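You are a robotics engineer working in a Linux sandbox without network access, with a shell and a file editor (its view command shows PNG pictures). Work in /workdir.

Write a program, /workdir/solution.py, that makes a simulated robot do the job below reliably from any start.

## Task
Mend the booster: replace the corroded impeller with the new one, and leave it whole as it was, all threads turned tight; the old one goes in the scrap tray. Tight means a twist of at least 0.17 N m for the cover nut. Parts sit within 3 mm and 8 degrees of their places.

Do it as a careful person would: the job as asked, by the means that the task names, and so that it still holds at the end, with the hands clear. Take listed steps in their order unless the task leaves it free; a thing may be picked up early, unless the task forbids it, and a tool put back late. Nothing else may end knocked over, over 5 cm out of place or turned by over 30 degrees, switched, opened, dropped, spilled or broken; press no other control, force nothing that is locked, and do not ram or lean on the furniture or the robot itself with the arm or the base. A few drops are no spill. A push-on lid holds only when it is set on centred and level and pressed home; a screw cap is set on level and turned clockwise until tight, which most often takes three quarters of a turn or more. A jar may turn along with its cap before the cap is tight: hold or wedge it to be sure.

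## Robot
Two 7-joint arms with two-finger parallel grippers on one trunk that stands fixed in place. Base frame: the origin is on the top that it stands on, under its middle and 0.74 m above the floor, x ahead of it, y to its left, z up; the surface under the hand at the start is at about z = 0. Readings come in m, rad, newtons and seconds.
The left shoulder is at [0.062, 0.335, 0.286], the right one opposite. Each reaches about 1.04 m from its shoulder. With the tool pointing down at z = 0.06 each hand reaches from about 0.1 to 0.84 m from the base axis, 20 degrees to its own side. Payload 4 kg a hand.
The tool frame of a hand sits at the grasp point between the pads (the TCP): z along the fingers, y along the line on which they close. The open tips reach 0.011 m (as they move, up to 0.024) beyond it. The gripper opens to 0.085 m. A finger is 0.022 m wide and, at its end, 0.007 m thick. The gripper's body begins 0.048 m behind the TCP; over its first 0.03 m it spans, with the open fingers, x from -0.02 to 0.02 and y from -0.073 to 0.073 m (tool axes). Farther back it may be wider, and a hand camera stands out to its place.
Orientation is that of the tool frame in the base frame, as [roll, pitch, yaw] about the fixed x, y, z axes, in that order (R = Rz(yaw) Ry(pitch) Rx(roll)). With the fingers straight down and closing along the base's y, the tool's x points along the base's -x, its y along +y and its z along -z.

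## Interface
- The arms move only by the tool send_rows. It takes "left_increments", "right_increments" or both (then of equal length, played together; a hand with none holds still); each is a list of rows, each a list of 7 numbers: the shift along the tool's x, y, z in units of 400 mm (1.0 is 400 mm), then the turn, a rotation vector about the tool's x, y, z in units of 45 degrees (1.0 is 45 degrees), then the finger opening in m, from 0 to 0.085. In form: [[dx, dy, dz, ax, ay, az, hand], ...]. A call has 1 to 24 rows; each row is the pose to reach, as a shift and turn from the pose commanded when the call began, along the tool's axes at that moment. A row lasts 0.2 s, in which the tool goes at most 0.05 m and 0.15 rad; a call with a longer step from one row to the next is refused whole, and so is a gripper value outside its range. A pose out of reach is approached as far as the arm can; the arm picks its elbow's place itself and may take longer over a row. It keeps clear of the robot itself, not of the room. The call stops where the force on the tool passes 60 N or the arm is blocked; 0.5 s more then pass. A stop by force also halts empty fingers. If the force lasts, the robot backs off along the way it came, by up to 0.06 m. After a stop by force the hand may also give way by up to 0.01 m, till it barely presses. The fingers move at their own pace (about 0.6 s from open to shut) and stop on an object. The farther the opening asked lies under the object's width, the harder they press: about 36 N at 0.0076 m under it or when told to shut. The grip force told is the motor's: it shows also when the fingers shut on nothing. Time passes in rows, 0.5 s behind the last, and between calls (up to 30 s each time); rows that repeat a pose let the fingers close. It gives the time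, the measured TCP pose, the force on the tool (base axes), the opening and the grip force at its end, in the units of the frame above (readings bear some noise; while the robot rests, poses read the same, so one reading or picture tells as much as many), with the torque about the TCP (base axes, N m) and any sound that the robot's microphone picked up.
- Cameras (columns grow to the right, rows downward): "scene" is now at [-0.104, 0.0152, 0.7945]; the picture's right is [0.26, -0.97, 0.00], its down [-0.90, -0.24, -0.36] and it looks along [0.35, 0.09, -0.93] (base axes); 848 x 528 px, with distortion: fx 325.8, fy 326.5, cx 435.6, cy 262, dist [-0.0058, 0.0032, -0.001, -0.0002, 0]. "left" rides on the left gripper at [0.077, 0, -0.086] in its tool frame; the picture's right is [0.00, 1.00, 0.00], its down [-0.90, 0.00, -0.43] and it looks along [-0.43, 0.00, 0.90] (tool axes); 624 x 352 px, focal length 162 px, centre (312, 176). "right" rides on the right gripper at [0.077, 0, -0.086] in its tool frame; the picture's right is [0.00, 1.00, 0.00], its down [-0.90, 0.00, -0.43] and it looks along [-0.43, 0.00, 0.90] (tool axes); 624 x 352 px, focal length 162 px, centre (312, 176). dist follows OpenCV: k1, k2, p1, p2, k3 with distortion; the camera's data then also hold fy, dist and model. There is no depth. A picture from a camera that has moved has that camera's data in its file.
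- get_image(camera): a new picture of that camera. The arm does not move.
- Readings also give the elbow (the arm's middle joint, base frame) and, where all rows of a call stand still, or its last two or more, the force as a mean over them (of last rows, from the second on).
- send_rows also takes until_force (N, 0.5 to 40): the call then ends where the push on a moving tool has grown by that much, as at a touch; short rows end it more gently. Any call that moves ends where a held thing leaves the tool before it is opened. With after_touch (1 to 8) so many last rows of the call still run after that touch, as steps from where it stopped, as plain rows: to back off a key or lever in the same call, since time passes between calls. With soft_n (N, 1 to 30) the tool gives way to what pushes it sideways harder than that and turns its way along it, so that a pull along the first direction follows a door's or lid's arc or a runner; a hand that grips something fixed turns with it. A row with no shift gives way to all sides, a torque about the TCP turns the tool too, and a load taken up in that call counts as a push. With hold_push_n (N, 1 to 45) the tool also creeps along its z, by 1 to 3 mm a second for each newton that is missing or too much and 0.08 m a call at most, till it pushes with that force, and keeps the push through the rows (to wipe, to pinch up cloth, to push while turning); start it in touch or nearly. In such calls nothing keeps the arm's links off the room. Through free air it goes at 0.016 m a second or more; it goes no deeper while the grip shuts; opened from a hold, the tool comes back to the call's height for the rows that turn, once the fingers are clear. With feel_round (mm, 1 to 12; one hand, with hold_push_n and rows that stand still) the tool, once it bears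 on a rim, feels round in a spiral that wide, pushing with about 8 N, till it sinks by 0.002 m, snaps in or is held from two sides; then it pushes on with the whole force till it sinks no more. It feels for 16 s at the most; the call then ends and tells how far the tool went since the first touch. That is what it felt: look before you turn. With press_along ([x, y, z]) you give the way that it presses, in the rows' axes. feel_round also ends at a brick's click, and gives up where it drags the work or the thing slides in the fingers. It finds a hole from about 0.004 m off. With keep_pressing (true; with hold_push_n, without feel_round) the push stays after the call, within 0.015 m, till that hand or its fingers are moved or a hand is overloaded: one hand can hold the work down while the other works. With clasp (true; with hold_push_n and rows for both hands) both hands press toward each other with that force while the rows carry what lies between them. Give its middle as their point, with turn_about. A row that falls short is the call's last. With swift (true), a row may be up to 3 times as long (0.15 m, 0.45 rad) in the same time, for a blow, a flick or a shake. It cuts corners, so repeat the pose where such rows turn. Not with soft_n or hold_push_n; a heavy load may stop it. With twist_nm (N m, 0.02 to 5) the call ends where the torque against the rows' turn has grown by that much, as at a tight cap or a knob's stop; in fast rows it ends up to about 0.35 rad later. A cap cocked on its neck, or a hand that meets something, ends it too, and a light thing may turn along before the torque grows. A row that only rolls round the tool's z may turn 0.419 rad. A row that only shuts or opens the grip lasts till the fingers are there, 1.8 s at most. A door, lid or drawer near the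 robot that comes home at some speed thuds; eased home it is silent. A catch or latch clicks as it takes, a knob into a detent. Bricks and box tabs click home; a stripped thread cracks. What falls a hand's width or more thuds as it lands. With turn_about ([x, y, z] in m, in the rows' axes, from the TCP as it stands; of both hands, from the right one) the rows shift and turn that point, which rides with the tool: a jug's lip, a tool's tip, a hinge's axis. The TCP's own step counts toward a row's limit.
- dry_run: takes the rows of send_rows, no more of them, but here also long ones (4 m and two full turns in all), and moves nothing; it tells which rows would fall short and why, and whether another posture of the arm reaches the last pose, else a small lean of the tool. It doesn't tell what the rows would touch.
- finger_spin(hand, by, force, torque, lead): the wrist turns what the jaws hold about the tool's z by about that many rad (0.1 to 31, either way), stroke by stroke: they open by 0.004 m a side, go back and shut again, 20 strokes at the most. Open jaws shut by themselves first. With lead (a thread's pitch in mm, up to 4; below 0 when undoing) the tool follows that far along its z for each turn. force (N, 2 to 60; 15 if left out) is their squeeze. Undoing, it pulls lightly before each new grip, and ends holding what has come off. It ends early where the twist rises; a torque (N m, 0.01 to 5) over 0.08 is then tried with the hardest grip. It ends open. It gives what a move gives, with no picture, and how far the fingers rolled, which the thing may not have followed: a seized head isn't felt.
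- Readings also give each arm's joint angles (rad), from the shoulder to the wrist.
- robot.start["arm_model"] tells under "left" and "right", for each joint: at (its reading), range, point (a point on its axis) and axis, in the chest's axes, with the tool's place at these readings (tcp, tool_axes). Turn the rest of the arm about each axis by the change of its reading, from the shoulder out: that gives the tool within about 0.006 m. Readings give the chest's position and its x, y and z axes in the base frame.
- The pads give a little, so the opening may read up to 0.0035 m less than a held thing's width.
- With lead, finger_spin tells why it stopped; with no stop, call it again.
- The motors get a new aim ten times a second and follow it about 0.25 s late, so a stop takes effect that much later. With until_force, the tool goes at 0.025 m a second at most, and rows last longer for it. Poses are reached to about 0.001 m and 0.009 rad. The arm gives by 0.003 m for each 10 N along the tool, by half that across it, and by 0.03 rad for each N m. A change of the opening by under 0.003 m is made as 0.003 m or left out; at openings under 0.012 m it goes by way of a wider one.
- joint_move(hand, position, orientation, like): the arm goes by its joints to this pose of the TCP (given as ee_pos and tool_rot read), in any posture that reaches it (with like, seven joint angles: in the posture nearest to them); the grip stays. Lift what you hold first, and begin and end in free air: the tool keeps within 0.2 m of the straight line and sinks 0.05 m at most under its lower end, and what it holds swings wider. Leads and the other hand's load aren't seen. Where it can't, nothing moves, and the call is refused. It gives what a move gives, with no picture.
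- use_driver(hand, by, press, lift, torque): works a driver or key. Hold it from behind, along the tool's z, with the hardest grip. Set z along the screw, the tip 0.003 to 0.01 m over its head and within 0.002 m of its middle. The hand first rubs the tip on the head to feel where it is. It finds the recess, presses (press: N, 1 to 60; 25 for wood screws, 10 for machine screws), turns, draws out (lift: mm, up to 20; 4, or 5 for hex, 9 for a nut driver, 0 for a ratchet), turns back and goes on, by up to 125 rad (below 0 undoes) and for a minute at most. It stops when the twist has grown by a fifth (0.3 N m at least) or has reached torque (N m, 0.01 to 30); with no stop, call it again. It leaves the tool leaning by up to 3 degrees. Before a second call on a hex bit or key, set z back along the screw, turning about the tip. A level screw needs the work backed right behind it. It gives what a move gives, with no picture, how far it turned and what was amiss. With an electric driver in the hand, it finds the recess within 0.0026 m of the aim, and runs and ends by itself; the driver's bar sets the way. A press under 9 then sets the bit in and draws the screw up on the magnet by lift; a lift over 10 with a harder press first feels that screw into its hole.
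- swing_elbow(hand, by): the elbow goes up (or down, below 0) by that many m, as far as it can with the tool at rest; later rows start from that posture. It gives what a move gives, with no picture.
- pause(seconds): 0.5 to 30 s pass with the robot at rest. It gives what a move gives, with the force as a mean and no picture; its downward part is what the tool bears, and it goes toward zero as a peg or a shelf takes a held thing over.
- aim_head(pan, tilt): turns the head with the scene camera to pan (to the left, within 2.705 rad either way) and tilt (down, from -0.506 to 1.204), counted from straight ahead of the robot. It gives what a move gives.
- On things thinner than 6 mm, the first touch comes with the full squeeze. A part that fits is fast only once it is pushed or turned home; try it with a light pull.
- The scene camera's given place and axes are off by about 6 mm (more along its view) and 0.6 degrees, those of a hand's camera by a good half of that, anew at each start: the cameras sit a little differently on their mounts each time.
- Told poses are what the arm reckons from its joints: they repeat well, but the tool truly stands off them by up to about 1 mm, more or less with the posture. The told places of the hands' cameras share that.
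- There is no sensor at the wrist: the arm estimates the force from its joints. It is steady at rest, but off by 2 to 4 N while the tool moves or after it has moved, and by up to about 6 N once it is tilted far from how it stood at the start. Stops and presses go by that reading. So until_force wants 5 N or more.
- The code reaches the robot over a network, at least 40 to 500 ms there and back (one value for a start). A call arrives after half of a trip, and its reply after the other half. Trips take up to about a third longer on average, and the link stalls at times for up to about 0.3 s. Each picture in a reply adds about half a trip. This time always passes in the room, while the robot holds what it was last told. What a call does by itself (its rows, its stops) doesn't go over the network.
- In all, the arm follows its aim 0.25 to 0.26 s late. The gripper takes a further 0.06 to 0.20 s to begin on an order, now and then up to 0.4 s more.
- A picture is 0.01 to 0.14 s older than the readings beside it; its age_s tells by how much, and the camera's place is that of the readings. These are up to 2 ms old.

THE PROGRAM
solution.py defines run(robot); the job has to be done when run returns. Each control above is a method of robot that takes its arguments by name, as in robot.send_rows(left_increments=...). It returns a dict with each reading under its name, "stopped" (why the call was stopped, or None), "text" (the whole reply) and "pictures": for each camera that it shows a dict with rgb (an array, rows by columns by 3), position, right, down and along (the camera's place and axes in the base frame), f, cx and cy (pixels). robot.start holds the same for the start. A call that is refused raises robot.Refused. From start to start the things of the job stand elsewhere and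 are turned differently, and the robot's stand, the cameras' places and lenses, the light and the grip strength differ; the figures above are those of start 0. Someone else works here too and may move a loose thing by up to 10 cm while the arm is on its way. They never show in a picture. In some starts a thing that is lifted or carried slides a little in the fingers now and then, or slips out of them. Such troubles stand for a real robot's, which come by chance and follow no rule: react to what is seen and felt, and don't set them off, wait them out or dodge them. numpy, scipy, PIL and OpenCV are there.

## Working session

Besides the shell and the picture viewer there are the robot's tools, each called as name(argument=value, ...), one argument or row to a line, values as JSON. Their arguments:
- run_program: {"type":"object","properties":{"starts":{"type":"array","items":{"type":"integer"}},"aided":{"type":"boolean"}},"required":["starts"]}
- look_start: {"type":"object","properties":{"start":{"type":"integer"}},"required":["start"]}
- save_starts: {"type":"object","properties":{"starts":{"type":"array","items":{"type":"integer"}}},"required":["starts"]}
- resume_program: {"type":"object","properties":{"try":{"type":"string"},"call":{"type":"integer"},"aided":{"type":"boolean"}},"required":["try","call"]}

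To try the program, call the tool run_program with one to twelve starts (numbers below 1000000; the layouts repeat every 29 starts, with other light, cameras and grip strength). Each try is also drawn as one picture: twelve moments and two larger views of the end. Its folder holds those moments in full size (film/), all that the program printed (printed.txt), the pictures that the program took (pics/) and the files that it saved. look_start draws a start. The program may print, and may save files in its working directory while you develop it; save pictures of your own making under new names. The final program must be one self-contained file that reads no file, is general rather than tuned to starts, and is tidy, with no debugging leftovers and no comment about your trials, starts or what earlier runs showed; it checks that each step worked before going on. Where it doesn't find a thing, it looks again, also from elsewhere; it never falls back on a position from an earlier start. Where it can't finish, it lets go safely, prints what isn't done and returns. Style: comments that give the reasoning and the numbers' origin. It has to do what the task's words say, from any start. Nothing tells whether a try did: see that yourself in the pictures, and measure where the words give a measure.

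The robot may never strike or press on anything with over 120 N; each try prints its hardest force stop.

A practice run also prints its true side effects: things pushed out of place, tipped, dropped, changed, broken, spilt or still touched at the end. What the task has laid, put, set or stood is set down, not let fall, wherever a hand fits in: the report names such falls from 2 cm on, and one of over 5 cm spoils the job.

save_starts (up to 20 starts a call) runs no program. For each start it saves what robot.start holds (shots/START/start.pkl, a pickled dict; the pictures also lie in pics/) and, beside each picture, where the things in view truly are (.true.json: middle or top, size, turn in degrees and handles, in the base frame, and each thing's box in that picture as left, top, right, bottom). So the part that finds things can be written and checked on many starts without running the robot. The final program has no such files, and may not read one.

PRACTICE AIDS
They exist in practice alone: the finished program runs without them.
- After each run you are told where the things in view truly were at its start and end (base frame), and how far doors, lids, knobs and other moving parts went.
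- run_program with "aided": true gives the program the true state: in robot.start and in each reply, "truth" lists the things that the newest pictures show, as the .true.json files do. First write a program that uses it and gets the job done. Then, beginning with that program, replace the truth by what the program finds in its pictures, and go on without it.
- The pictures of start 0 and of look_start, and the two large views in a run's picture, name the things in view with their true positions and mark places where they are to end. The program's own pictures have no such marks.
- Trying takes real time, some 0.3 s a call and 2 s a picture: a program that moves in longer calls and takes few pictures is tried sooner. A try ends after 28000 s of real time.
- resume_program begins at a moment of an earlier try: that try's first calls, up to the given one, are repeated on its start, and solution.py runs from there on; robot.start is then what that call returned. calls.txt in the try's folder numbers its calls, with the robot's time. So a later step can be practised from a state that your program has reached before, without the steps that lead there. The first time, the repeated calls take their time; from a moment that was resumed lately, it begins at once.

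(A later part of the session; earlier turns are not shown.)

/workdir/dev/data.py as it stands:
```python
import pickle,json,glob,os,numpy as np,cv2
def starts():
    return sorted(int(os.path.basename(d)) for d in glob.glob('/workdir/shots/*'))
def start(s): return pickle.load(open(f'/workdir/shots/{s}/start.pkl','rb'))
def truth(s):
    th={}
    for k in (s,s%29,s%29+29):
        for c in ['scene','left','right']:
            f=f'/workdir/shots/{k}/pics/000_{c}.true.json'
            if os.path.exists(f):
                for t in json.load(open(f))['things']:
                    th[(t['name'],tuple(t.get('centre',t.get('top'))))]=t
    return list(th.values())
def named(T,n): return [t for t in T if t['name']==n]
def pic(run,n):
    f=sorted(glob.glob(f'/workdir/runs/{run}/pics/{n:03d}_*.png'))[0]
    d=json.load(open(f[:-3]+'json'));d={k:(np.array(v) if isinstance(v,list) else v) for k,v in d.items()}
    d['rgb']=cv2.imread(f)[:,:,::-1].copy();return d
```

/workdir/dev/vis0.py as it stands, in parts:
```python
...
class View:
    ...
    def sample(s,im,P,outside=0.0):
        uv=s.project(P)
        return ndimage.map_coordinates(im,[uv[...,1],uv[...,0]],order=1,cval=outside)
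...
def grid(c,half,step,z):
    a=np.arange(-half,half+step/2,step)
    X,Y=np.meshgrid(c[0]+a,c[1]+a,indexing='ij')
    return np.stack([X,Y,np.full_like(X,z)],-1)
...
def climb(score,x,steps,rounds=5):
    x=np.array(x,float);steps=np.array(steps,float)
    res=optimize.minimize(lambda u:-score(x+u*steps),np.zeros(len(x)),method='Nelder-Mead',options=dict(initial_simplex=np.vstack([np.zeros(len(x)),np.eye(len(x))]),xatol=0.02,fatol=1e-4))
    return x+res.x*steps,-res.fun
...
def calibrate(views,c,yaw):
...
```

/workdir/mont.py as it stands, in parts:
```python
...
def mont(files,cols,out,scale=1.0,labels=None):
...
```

View /workdir/v/m1.png

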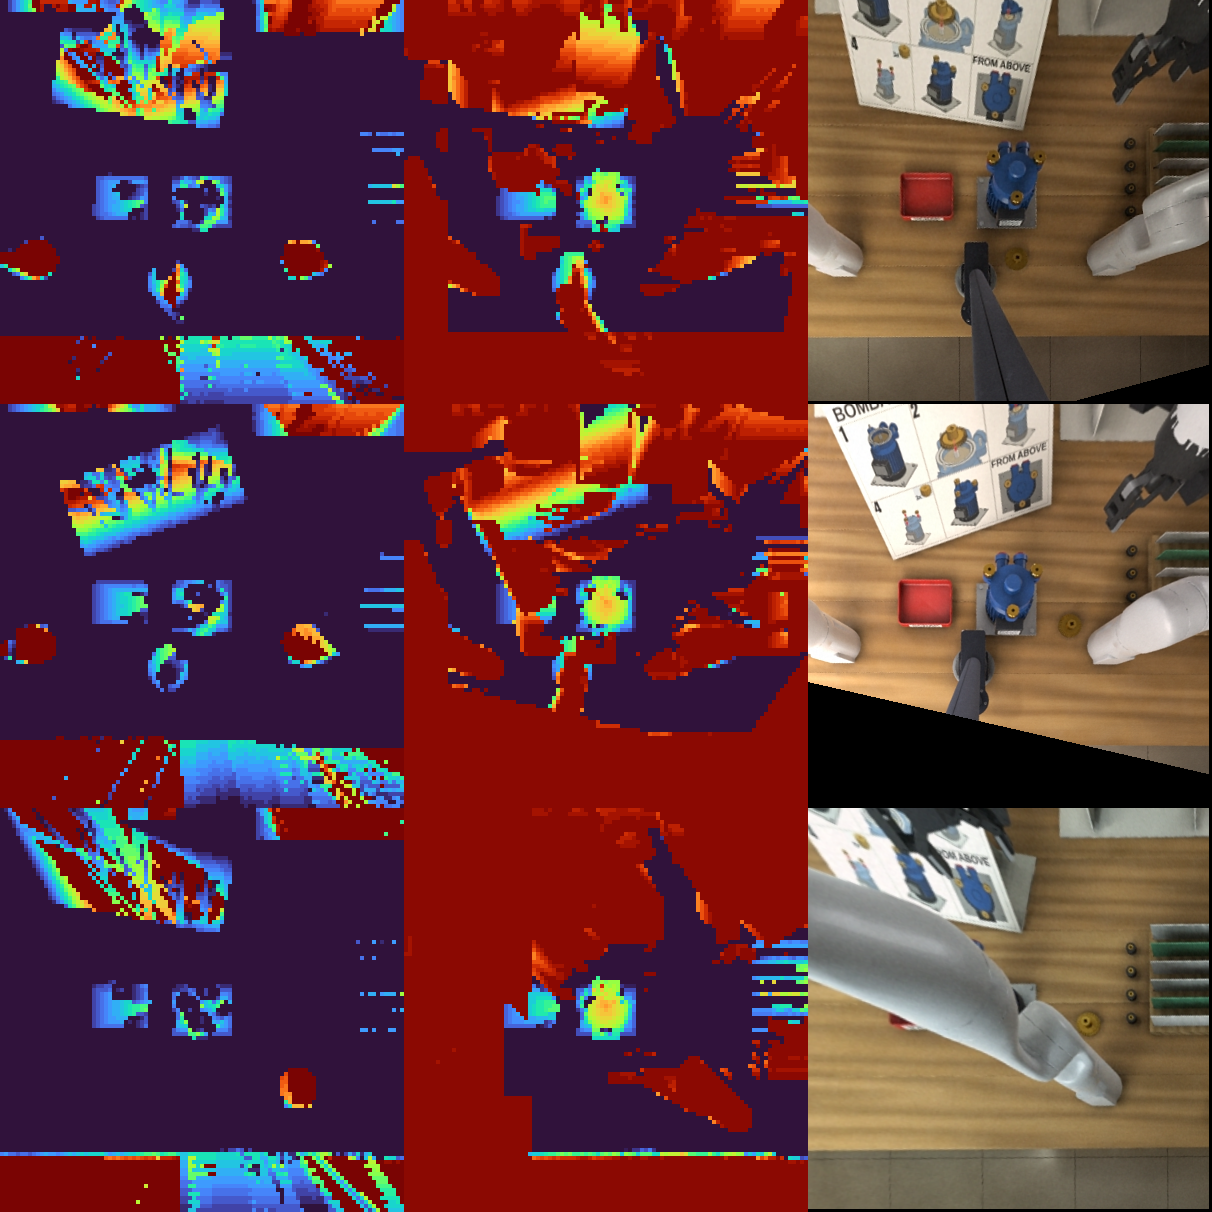

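View /workdir/v/m2.png

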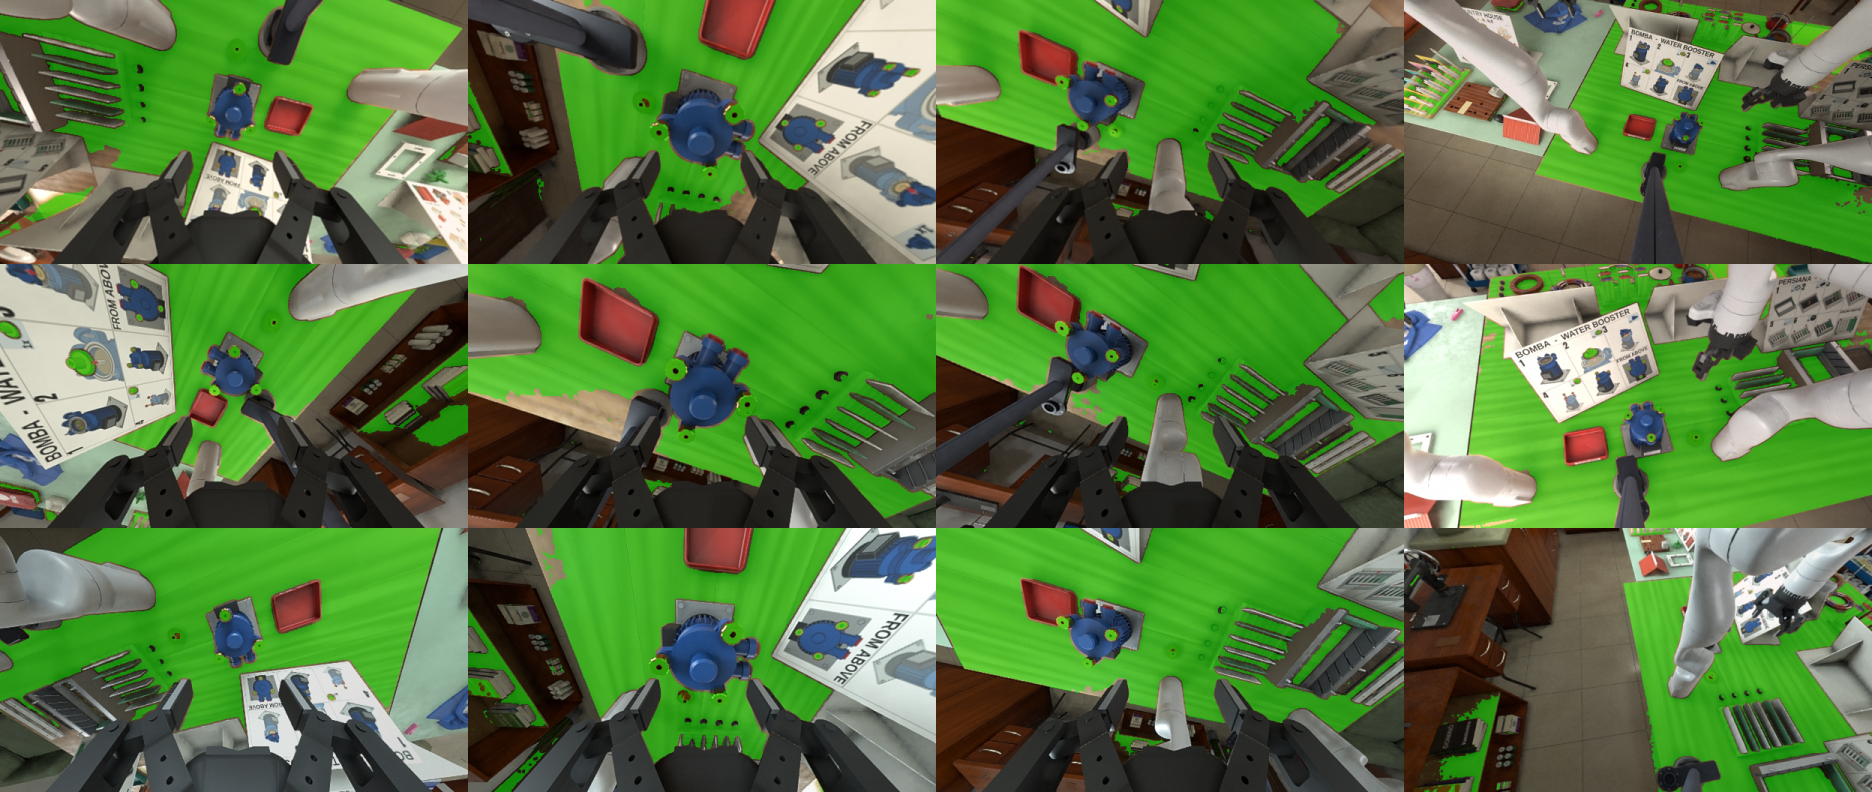

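```bash
cd /workdir/dev && ls ../runs/009_start3/pics | grep png | tr '\n' ' '; grep -E "^go" ../runs/009_start3/printed.txt | tail -16 | cut -c1-120; python3 -c "
from data import *
import sys;sys.path.append('..');from mont import mont
fs=[f for f in sorted(glob.glob('../runs/009_start3/pics/*.png')) if int(os.path.basename(f)[:3])>=218]
mont(fs,3,'../v/m1.png',1,[os.path.basename(f) for f in fs])
"
```

```text
173_right.png 176_right.png 178_right.png 183_right.png 186_right.png 191_right.png 193_right.png 199_right.png 202_right.png 205_right.png 208_right.png 211_right.png 218_left.png 221_left.png 225_left.png 227_left.png 231_right.png 233_right.png 235_right.png 237_scene.png go r [ 0.25 -0.03  0.35] d [1.1 0.3 0.6] r [-0.    -0.002 -0.002] psi 0.00 F [0.9 0.7 0. ] T [-0.25 -0.17 -0.05] w 0.085
go r [ 0.3  -0.05  0.4 ] d [0.9 1.4 1.3] r [ 0.004  0.002 -0.002] psi 1.57 F [-1.4 -1.  -0.1] T [ 0.17 -0.39 -0.07] w 0.
go l [0.3  0.33 0.48] d [-0.8  0.1  0.4] r [-0.001 -0.004  0.   ] psi 3.14 F [-0.7 -0.8  0. ] T [ 0.01 -0.09 -0.09] w 0.
go l [0.3  0.33 0.48] d [-0.3 -0.1 -0.5] r [ 0.002 -0.001 -0.002] psi 1.57 F [ 0.2 -1.6  0.7] T [ 0.21 -0.06  0.03] w 0.
go l [0.3  0.33 0.48] d [-0.3  0.1 -0.6] r [ 0.002 -0.002 -0.002] psi 1.57 F [ 0.  -1.6  0.3] T [ 0.27 -0.09  0.04] w 0.
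go l [0.3  0.2  0.48] d [0.  0.1 0.2] r [-0.002  0.002 -0.007] psi 1.58 F [-3.1  0.6 -1.7] T [-0.29 -0.05  0.33] w 0.085
go r [ 0.3  -0.05  0.4 ] d [1.1 1.1 1.1] r [0.002 0.    0.002] psi -0.00 F [-0.1  0.4 -0.3] T [-0.18 -0.24  0.04] w 0.08
go r [ 0.3  -0.05  0.4 ] d [1.3 0.9 1.2] r [ 0.002 -0.    -0.003] psi 0.00 F [ 0.   0.3 -0.1] T [-0.16 -0.22  0.03] w 0.
go r [ 0.3  -0.05  0.4 ] d [1.2 1.  1.2] r [0.001 0.003 0.003] psi -1.57 F [-0.7  0.4  0.6] T [-0.26 -0.29 -0.08] w 0.08
go r [ 0.3  -0.05  0.4 ] d [1.3 1.  1.3] r [-0.     0.004 -0.004] psi -1.57 F [-0.9  0.3  0.7] T [-0.23 -0.26 -0.07] w 0
go r [ 0.3  -0.05  0.4 ] d [1.2 1.  1.3] r [-0.     0.004 -0.004] psi -1.57 F [-0.9  0.3  0.8] T [-0.23 -0.27 -0.07] w 0
go r [ 0.3  -0.05  0.4 ] d [1.3 0.5 0.8] r [-0.004 -0.002 -0.003] psi 0.00 F [ 0.  -0.3  0.8] T [-0.01 -0.23  0.1 ] w 0.
go r [ 0.3  -0.05  0.4 ] d [1.2 0.6 0.8] r [-0.004 -0.001 -0.   ] psi 0.00 F [ 0.  -0.6  0.3] T [ 0.02 -0.21  0.08] w 0.
go r [0.3  0.   0.25] d [0.5 0.4 0.2] r [-0.006 -0.002 -0.003] psi 0.01 F [-0.4 -1.5  1.1] T [-0.11 -0.71 -0.15] w 0.030
go r [ 0.25 -0.15  0.3 ] d [ 1.  -0.1  0.5] r [ 0.005 -0.004  0.001] psi -0.60 F [ 0.5 -0.1  1.9] T [-0.33 -0.68 -0.12] 
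go r [ 0.1 -0.2  0.4] d [0.8 0.1 1.1] r [ 0.001  0.004 -0.001] psi -1.20 F [-0.4 -0.1  2. ] T [-0.28 -0.55 -0.18] w 0.03
```

View /workdir/v/m1.png

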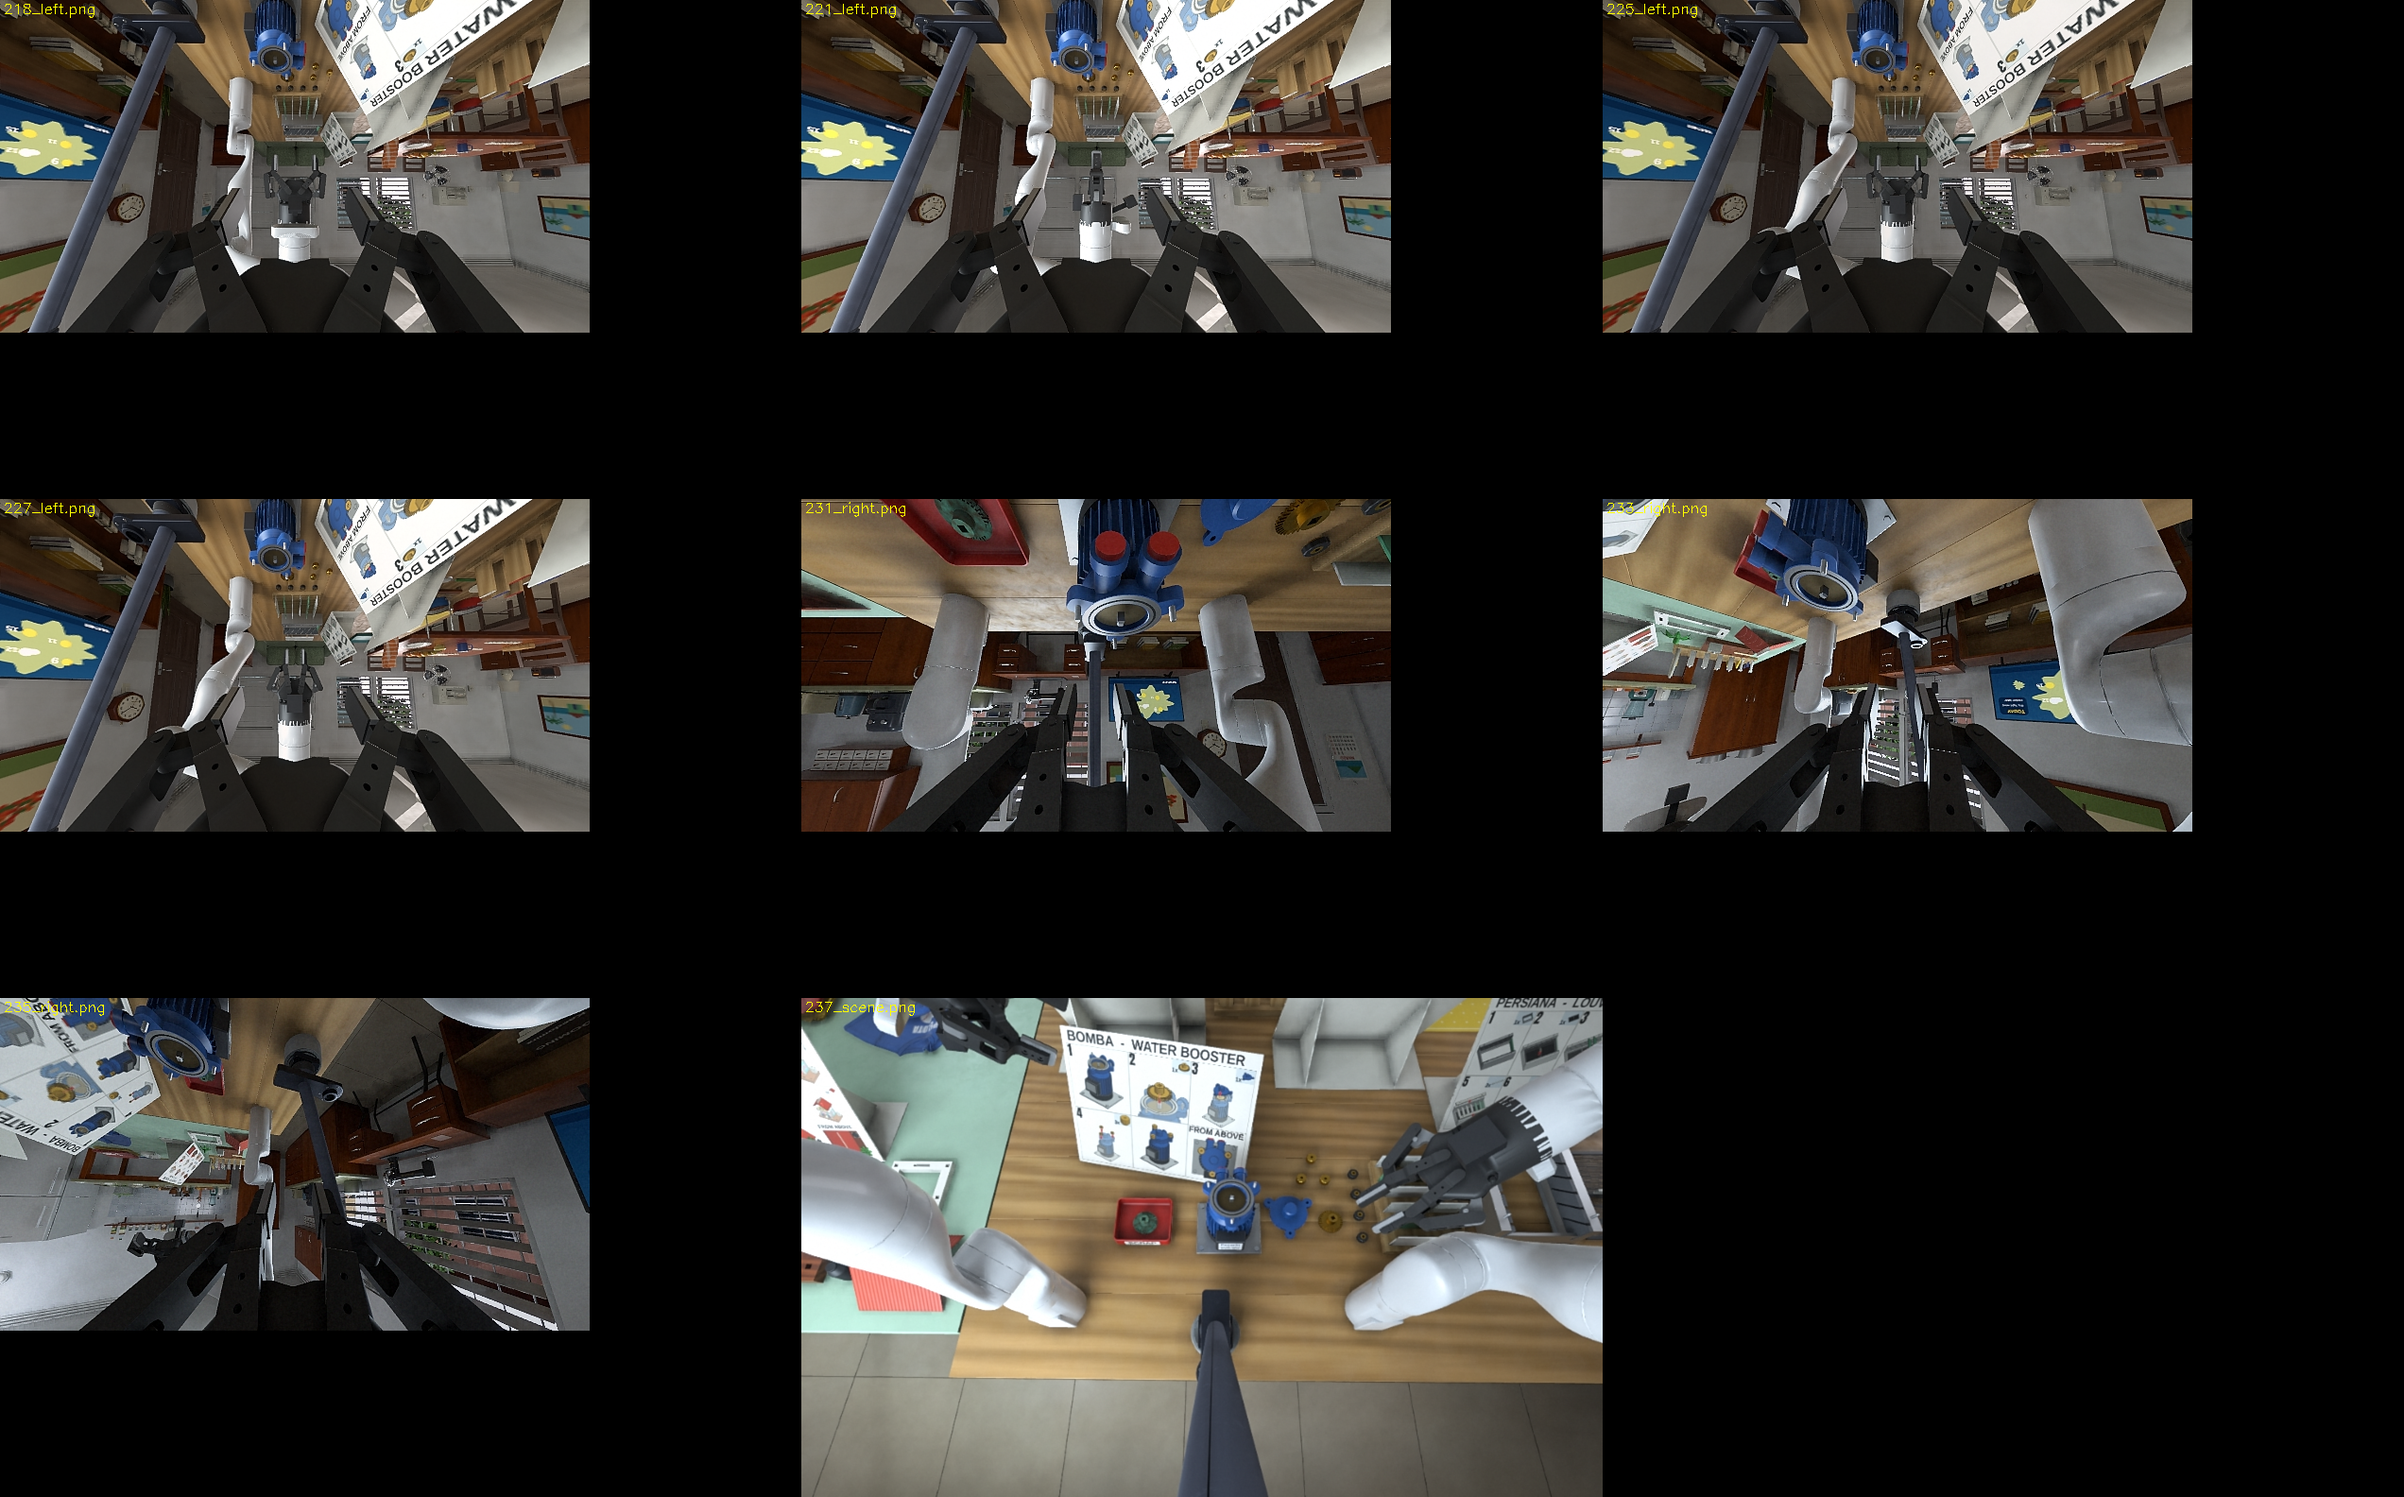

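```bash
cd /workdir/dev && cat > t4.py <<'EOF'
from data import *;from vis0 import *
import sys;sys.path.append('..');from mont import mont
def rect(P,o,ex,ez,x0,x1,z0,z1,res=0.0008):
    v=View(P);a=np.arange(x0,x1,res);b=np.arange(z1,z0,-res)
    G=np.array(o)+a[None,:,None]*np.array(ex)+b[:,None,None]*np.array(ez)
    im=np.dstack([v.sample(P['rgb'][:,:,k].astype(float),G) for k in(2,1,0)]);im=(255*(im/255)**0.6).astype(np.uint8)
    for x in np.arange(-1,1,0.05): cv2.line(im,(int((x-x0)/res),0),(int((x-x0)/res),999),(0,255,255) if abs(x)<1e-6 else (0,160,0),1)
    for z in np.arange(-1,1,0.05): cv2.line(im,(0,int((z1-z)/res)),(999,int((z1-z)/res)),(0,255,255) if abs(z)<1e-6 else (0,160,0),1)
    return im
ims=[rect(pic('009_start3',n),(0.301,-0.049,0.401),(1,0,0),(0,0,1),-0.13,0.13,-0.04,0.3) for n in(218,221,227)]
ims+=[rect(pic('009_start3',n),(0,0,0),(1,0,0),(0,0,1),-0.13,0.13,-0.02,0.32) for n in(233,235)]
ims+=[rect(pic('009_start3',n),(0.25,-0.03,0),(1,0,0),(0,0,1),-0.13,0.13,-0.02,0.32) for n in(218,233,235)]
ims+=[rect(pic('009_start3',n),(0.25,-0.03,0),(0,1,0),(0,0,1),-0.13,0.13,-0.02,0.32) for n in(231,)]
ims+=[rect(pic('009_start3',n),(0,0,0.16),(0,1,0),(1,0,0),-0.13,0.13,-0.15,0.19) for n in(237,)]
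mont(ims,5,'../v/m1.png')
EOF
python3 t4.py
```

```text
(no output)
```

View /workdir/v/m1.png

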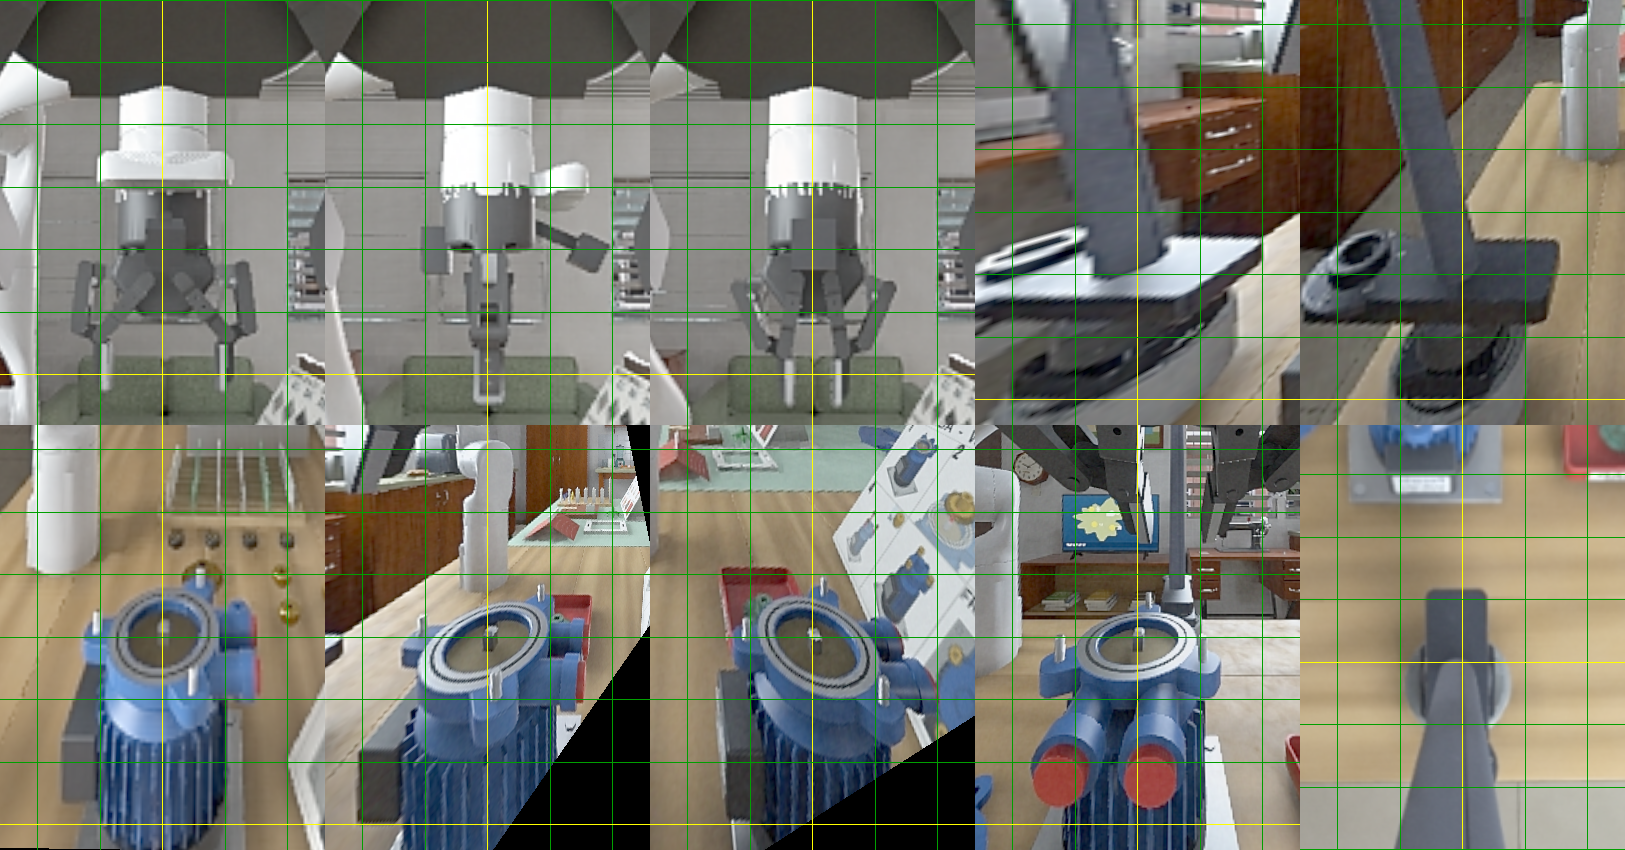

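```bash
cd /workdir/dev && cat > t5.py <<'EOF'
from data import *;from vis0 import *
import sys;sys.path.append('..');from mont import mont
np.set_printoptions(precision=2,suppress=True,linewidth=150)
V=[View(pic('003_start3',n)) for n in(6,9,11,14)]
x,r,sc=calibrate(V,np.array([0.25,-0.03]),np.radians(60));print(x*1e3,r.std());m=x[3:]
def ortho(P,c,z,half,res):
    v=View(P,m);G=grid(c,half,res,z);im=np.dstack([v.sample(P['rgb'][:,:,k].astype(float),G) for k in(2,1,0)]);im=(255*(im/255)**0.7).astype(np.uint8)[::-1,::-1].copy()
    n=im.shape[0]
    for k in np.arange(-8,9)*0.01:
        a=int(round(n/2+k/res));cv2.line(im,(a,n//2-4),(a,n//2+4),(0,255,255),1);cv2.line(im,(n//2-4,a),(n//2+4,a),(0,255,255),1)
    return im
ims=[ortho(pic('008_start3',147),(0.25,-0.03),0.158+pic('008_start3',147)['position'][2]-pic('008_start3',145)['position'][2],0.075,0.0003),ortho(pic('008_start3',145),(0.25,-0.03),0.158,0.075,0.0003),ortho(pic('003_start3',11),(0.25,-0.03),0.181,0.075,0.0003),
 ortho(pic('003_start3',23),(0.269,-0.274),0.023,0.0375,0.00015),ortho(pic('003_start3',23),(0.269,-0.274),0.007,0.0375,0.00015),ortho(pic('009_start3',178),(0.25,-0.03),0.1645,0.0375,0.00015)]
mont(ims,3,'../v/m1.png')
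def square(side,yaw):
    t=np.linspace(-0.3,0.3,5)*0.009;e=np.c_[np.full(5,side/2),t,0*t]
    return np.concatenate([Rotation.from_rotvec([0,0,yaw+k*np.pi/2]).apply(e) for k in range(4)])
for run,n,c,y in(('003_start3',23,(0.269,-0.274,0.023),23),('003_start3',20,(0.269,-0.274,0.023),23),('009_start3',178,(0.25,-0.03,0.1645),0),('008_start3',172,(0.25,-0.03,0.1645),0),('008_start3',162,(0.25,-0.03,0.1645),0)):
    v=View(pic(run,n),m)
    for name,im in(('log',v.light),('lin',np.exp(v.light)/100)):
      def sc(u):
        P=np.r_[u[:2],c[2]];return (v.sample(im,P+square(u[3]+0.0016,u[2]))-v.sample(im,P+square(u[3]-0.0016,u[2]))).mean()
      u,s=climb(sc,[c[0],c[1],np.radians(y),0.009],[0.0005,0.0005,0.05,0.0005]);print(n,name,(u[:2]-c[:2])*1e3,np.degrees(u[2]),u[3]*1e3,s)
EOF
python3 t5.py
```

```text
[ 249.04  -30.3  1046.18    0.73   -0.75    4.49    0.88   -0.05   -0.18] 0.1534368007145051
23 log [-0.81 -1.02] 21.66186198202375 8.324959571386051 2.350398302078247
23 lin [-0.84 -0.95] 21.912421153659686 8.380668714216002 2.725076913833618
20 log [-0.86 -0.23] 24.21056735534326 8.359158161621522 1.9603230953216553
20 lin [-0.92 -0.19] 24.552900397901478 8.490970628924291 1.9150598049163818
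178 log [-0.59 -0.32] -0.8977570564166774 8.062332639508996 2.6662533283233643
178 lin [-0.22 -0.34] -0.728675378252259 7.976252758937708 1.8421627283096313
172 log [-0.32 -0.13] -0.9443721008953272 7.996575142476478 2.4055471420288086
172 lin [-0.53 -0.3 ] 0.1076408158919913 8.45462758080987 2.58779239654541
162 log [-1.13 -0.66] 0.2832211283155218 9.248482942832611 1.572269082069397
162 lin [-0.89 -0.4 ] 0.2752954788554612 8.485489734359074 1.9427344799041748
```

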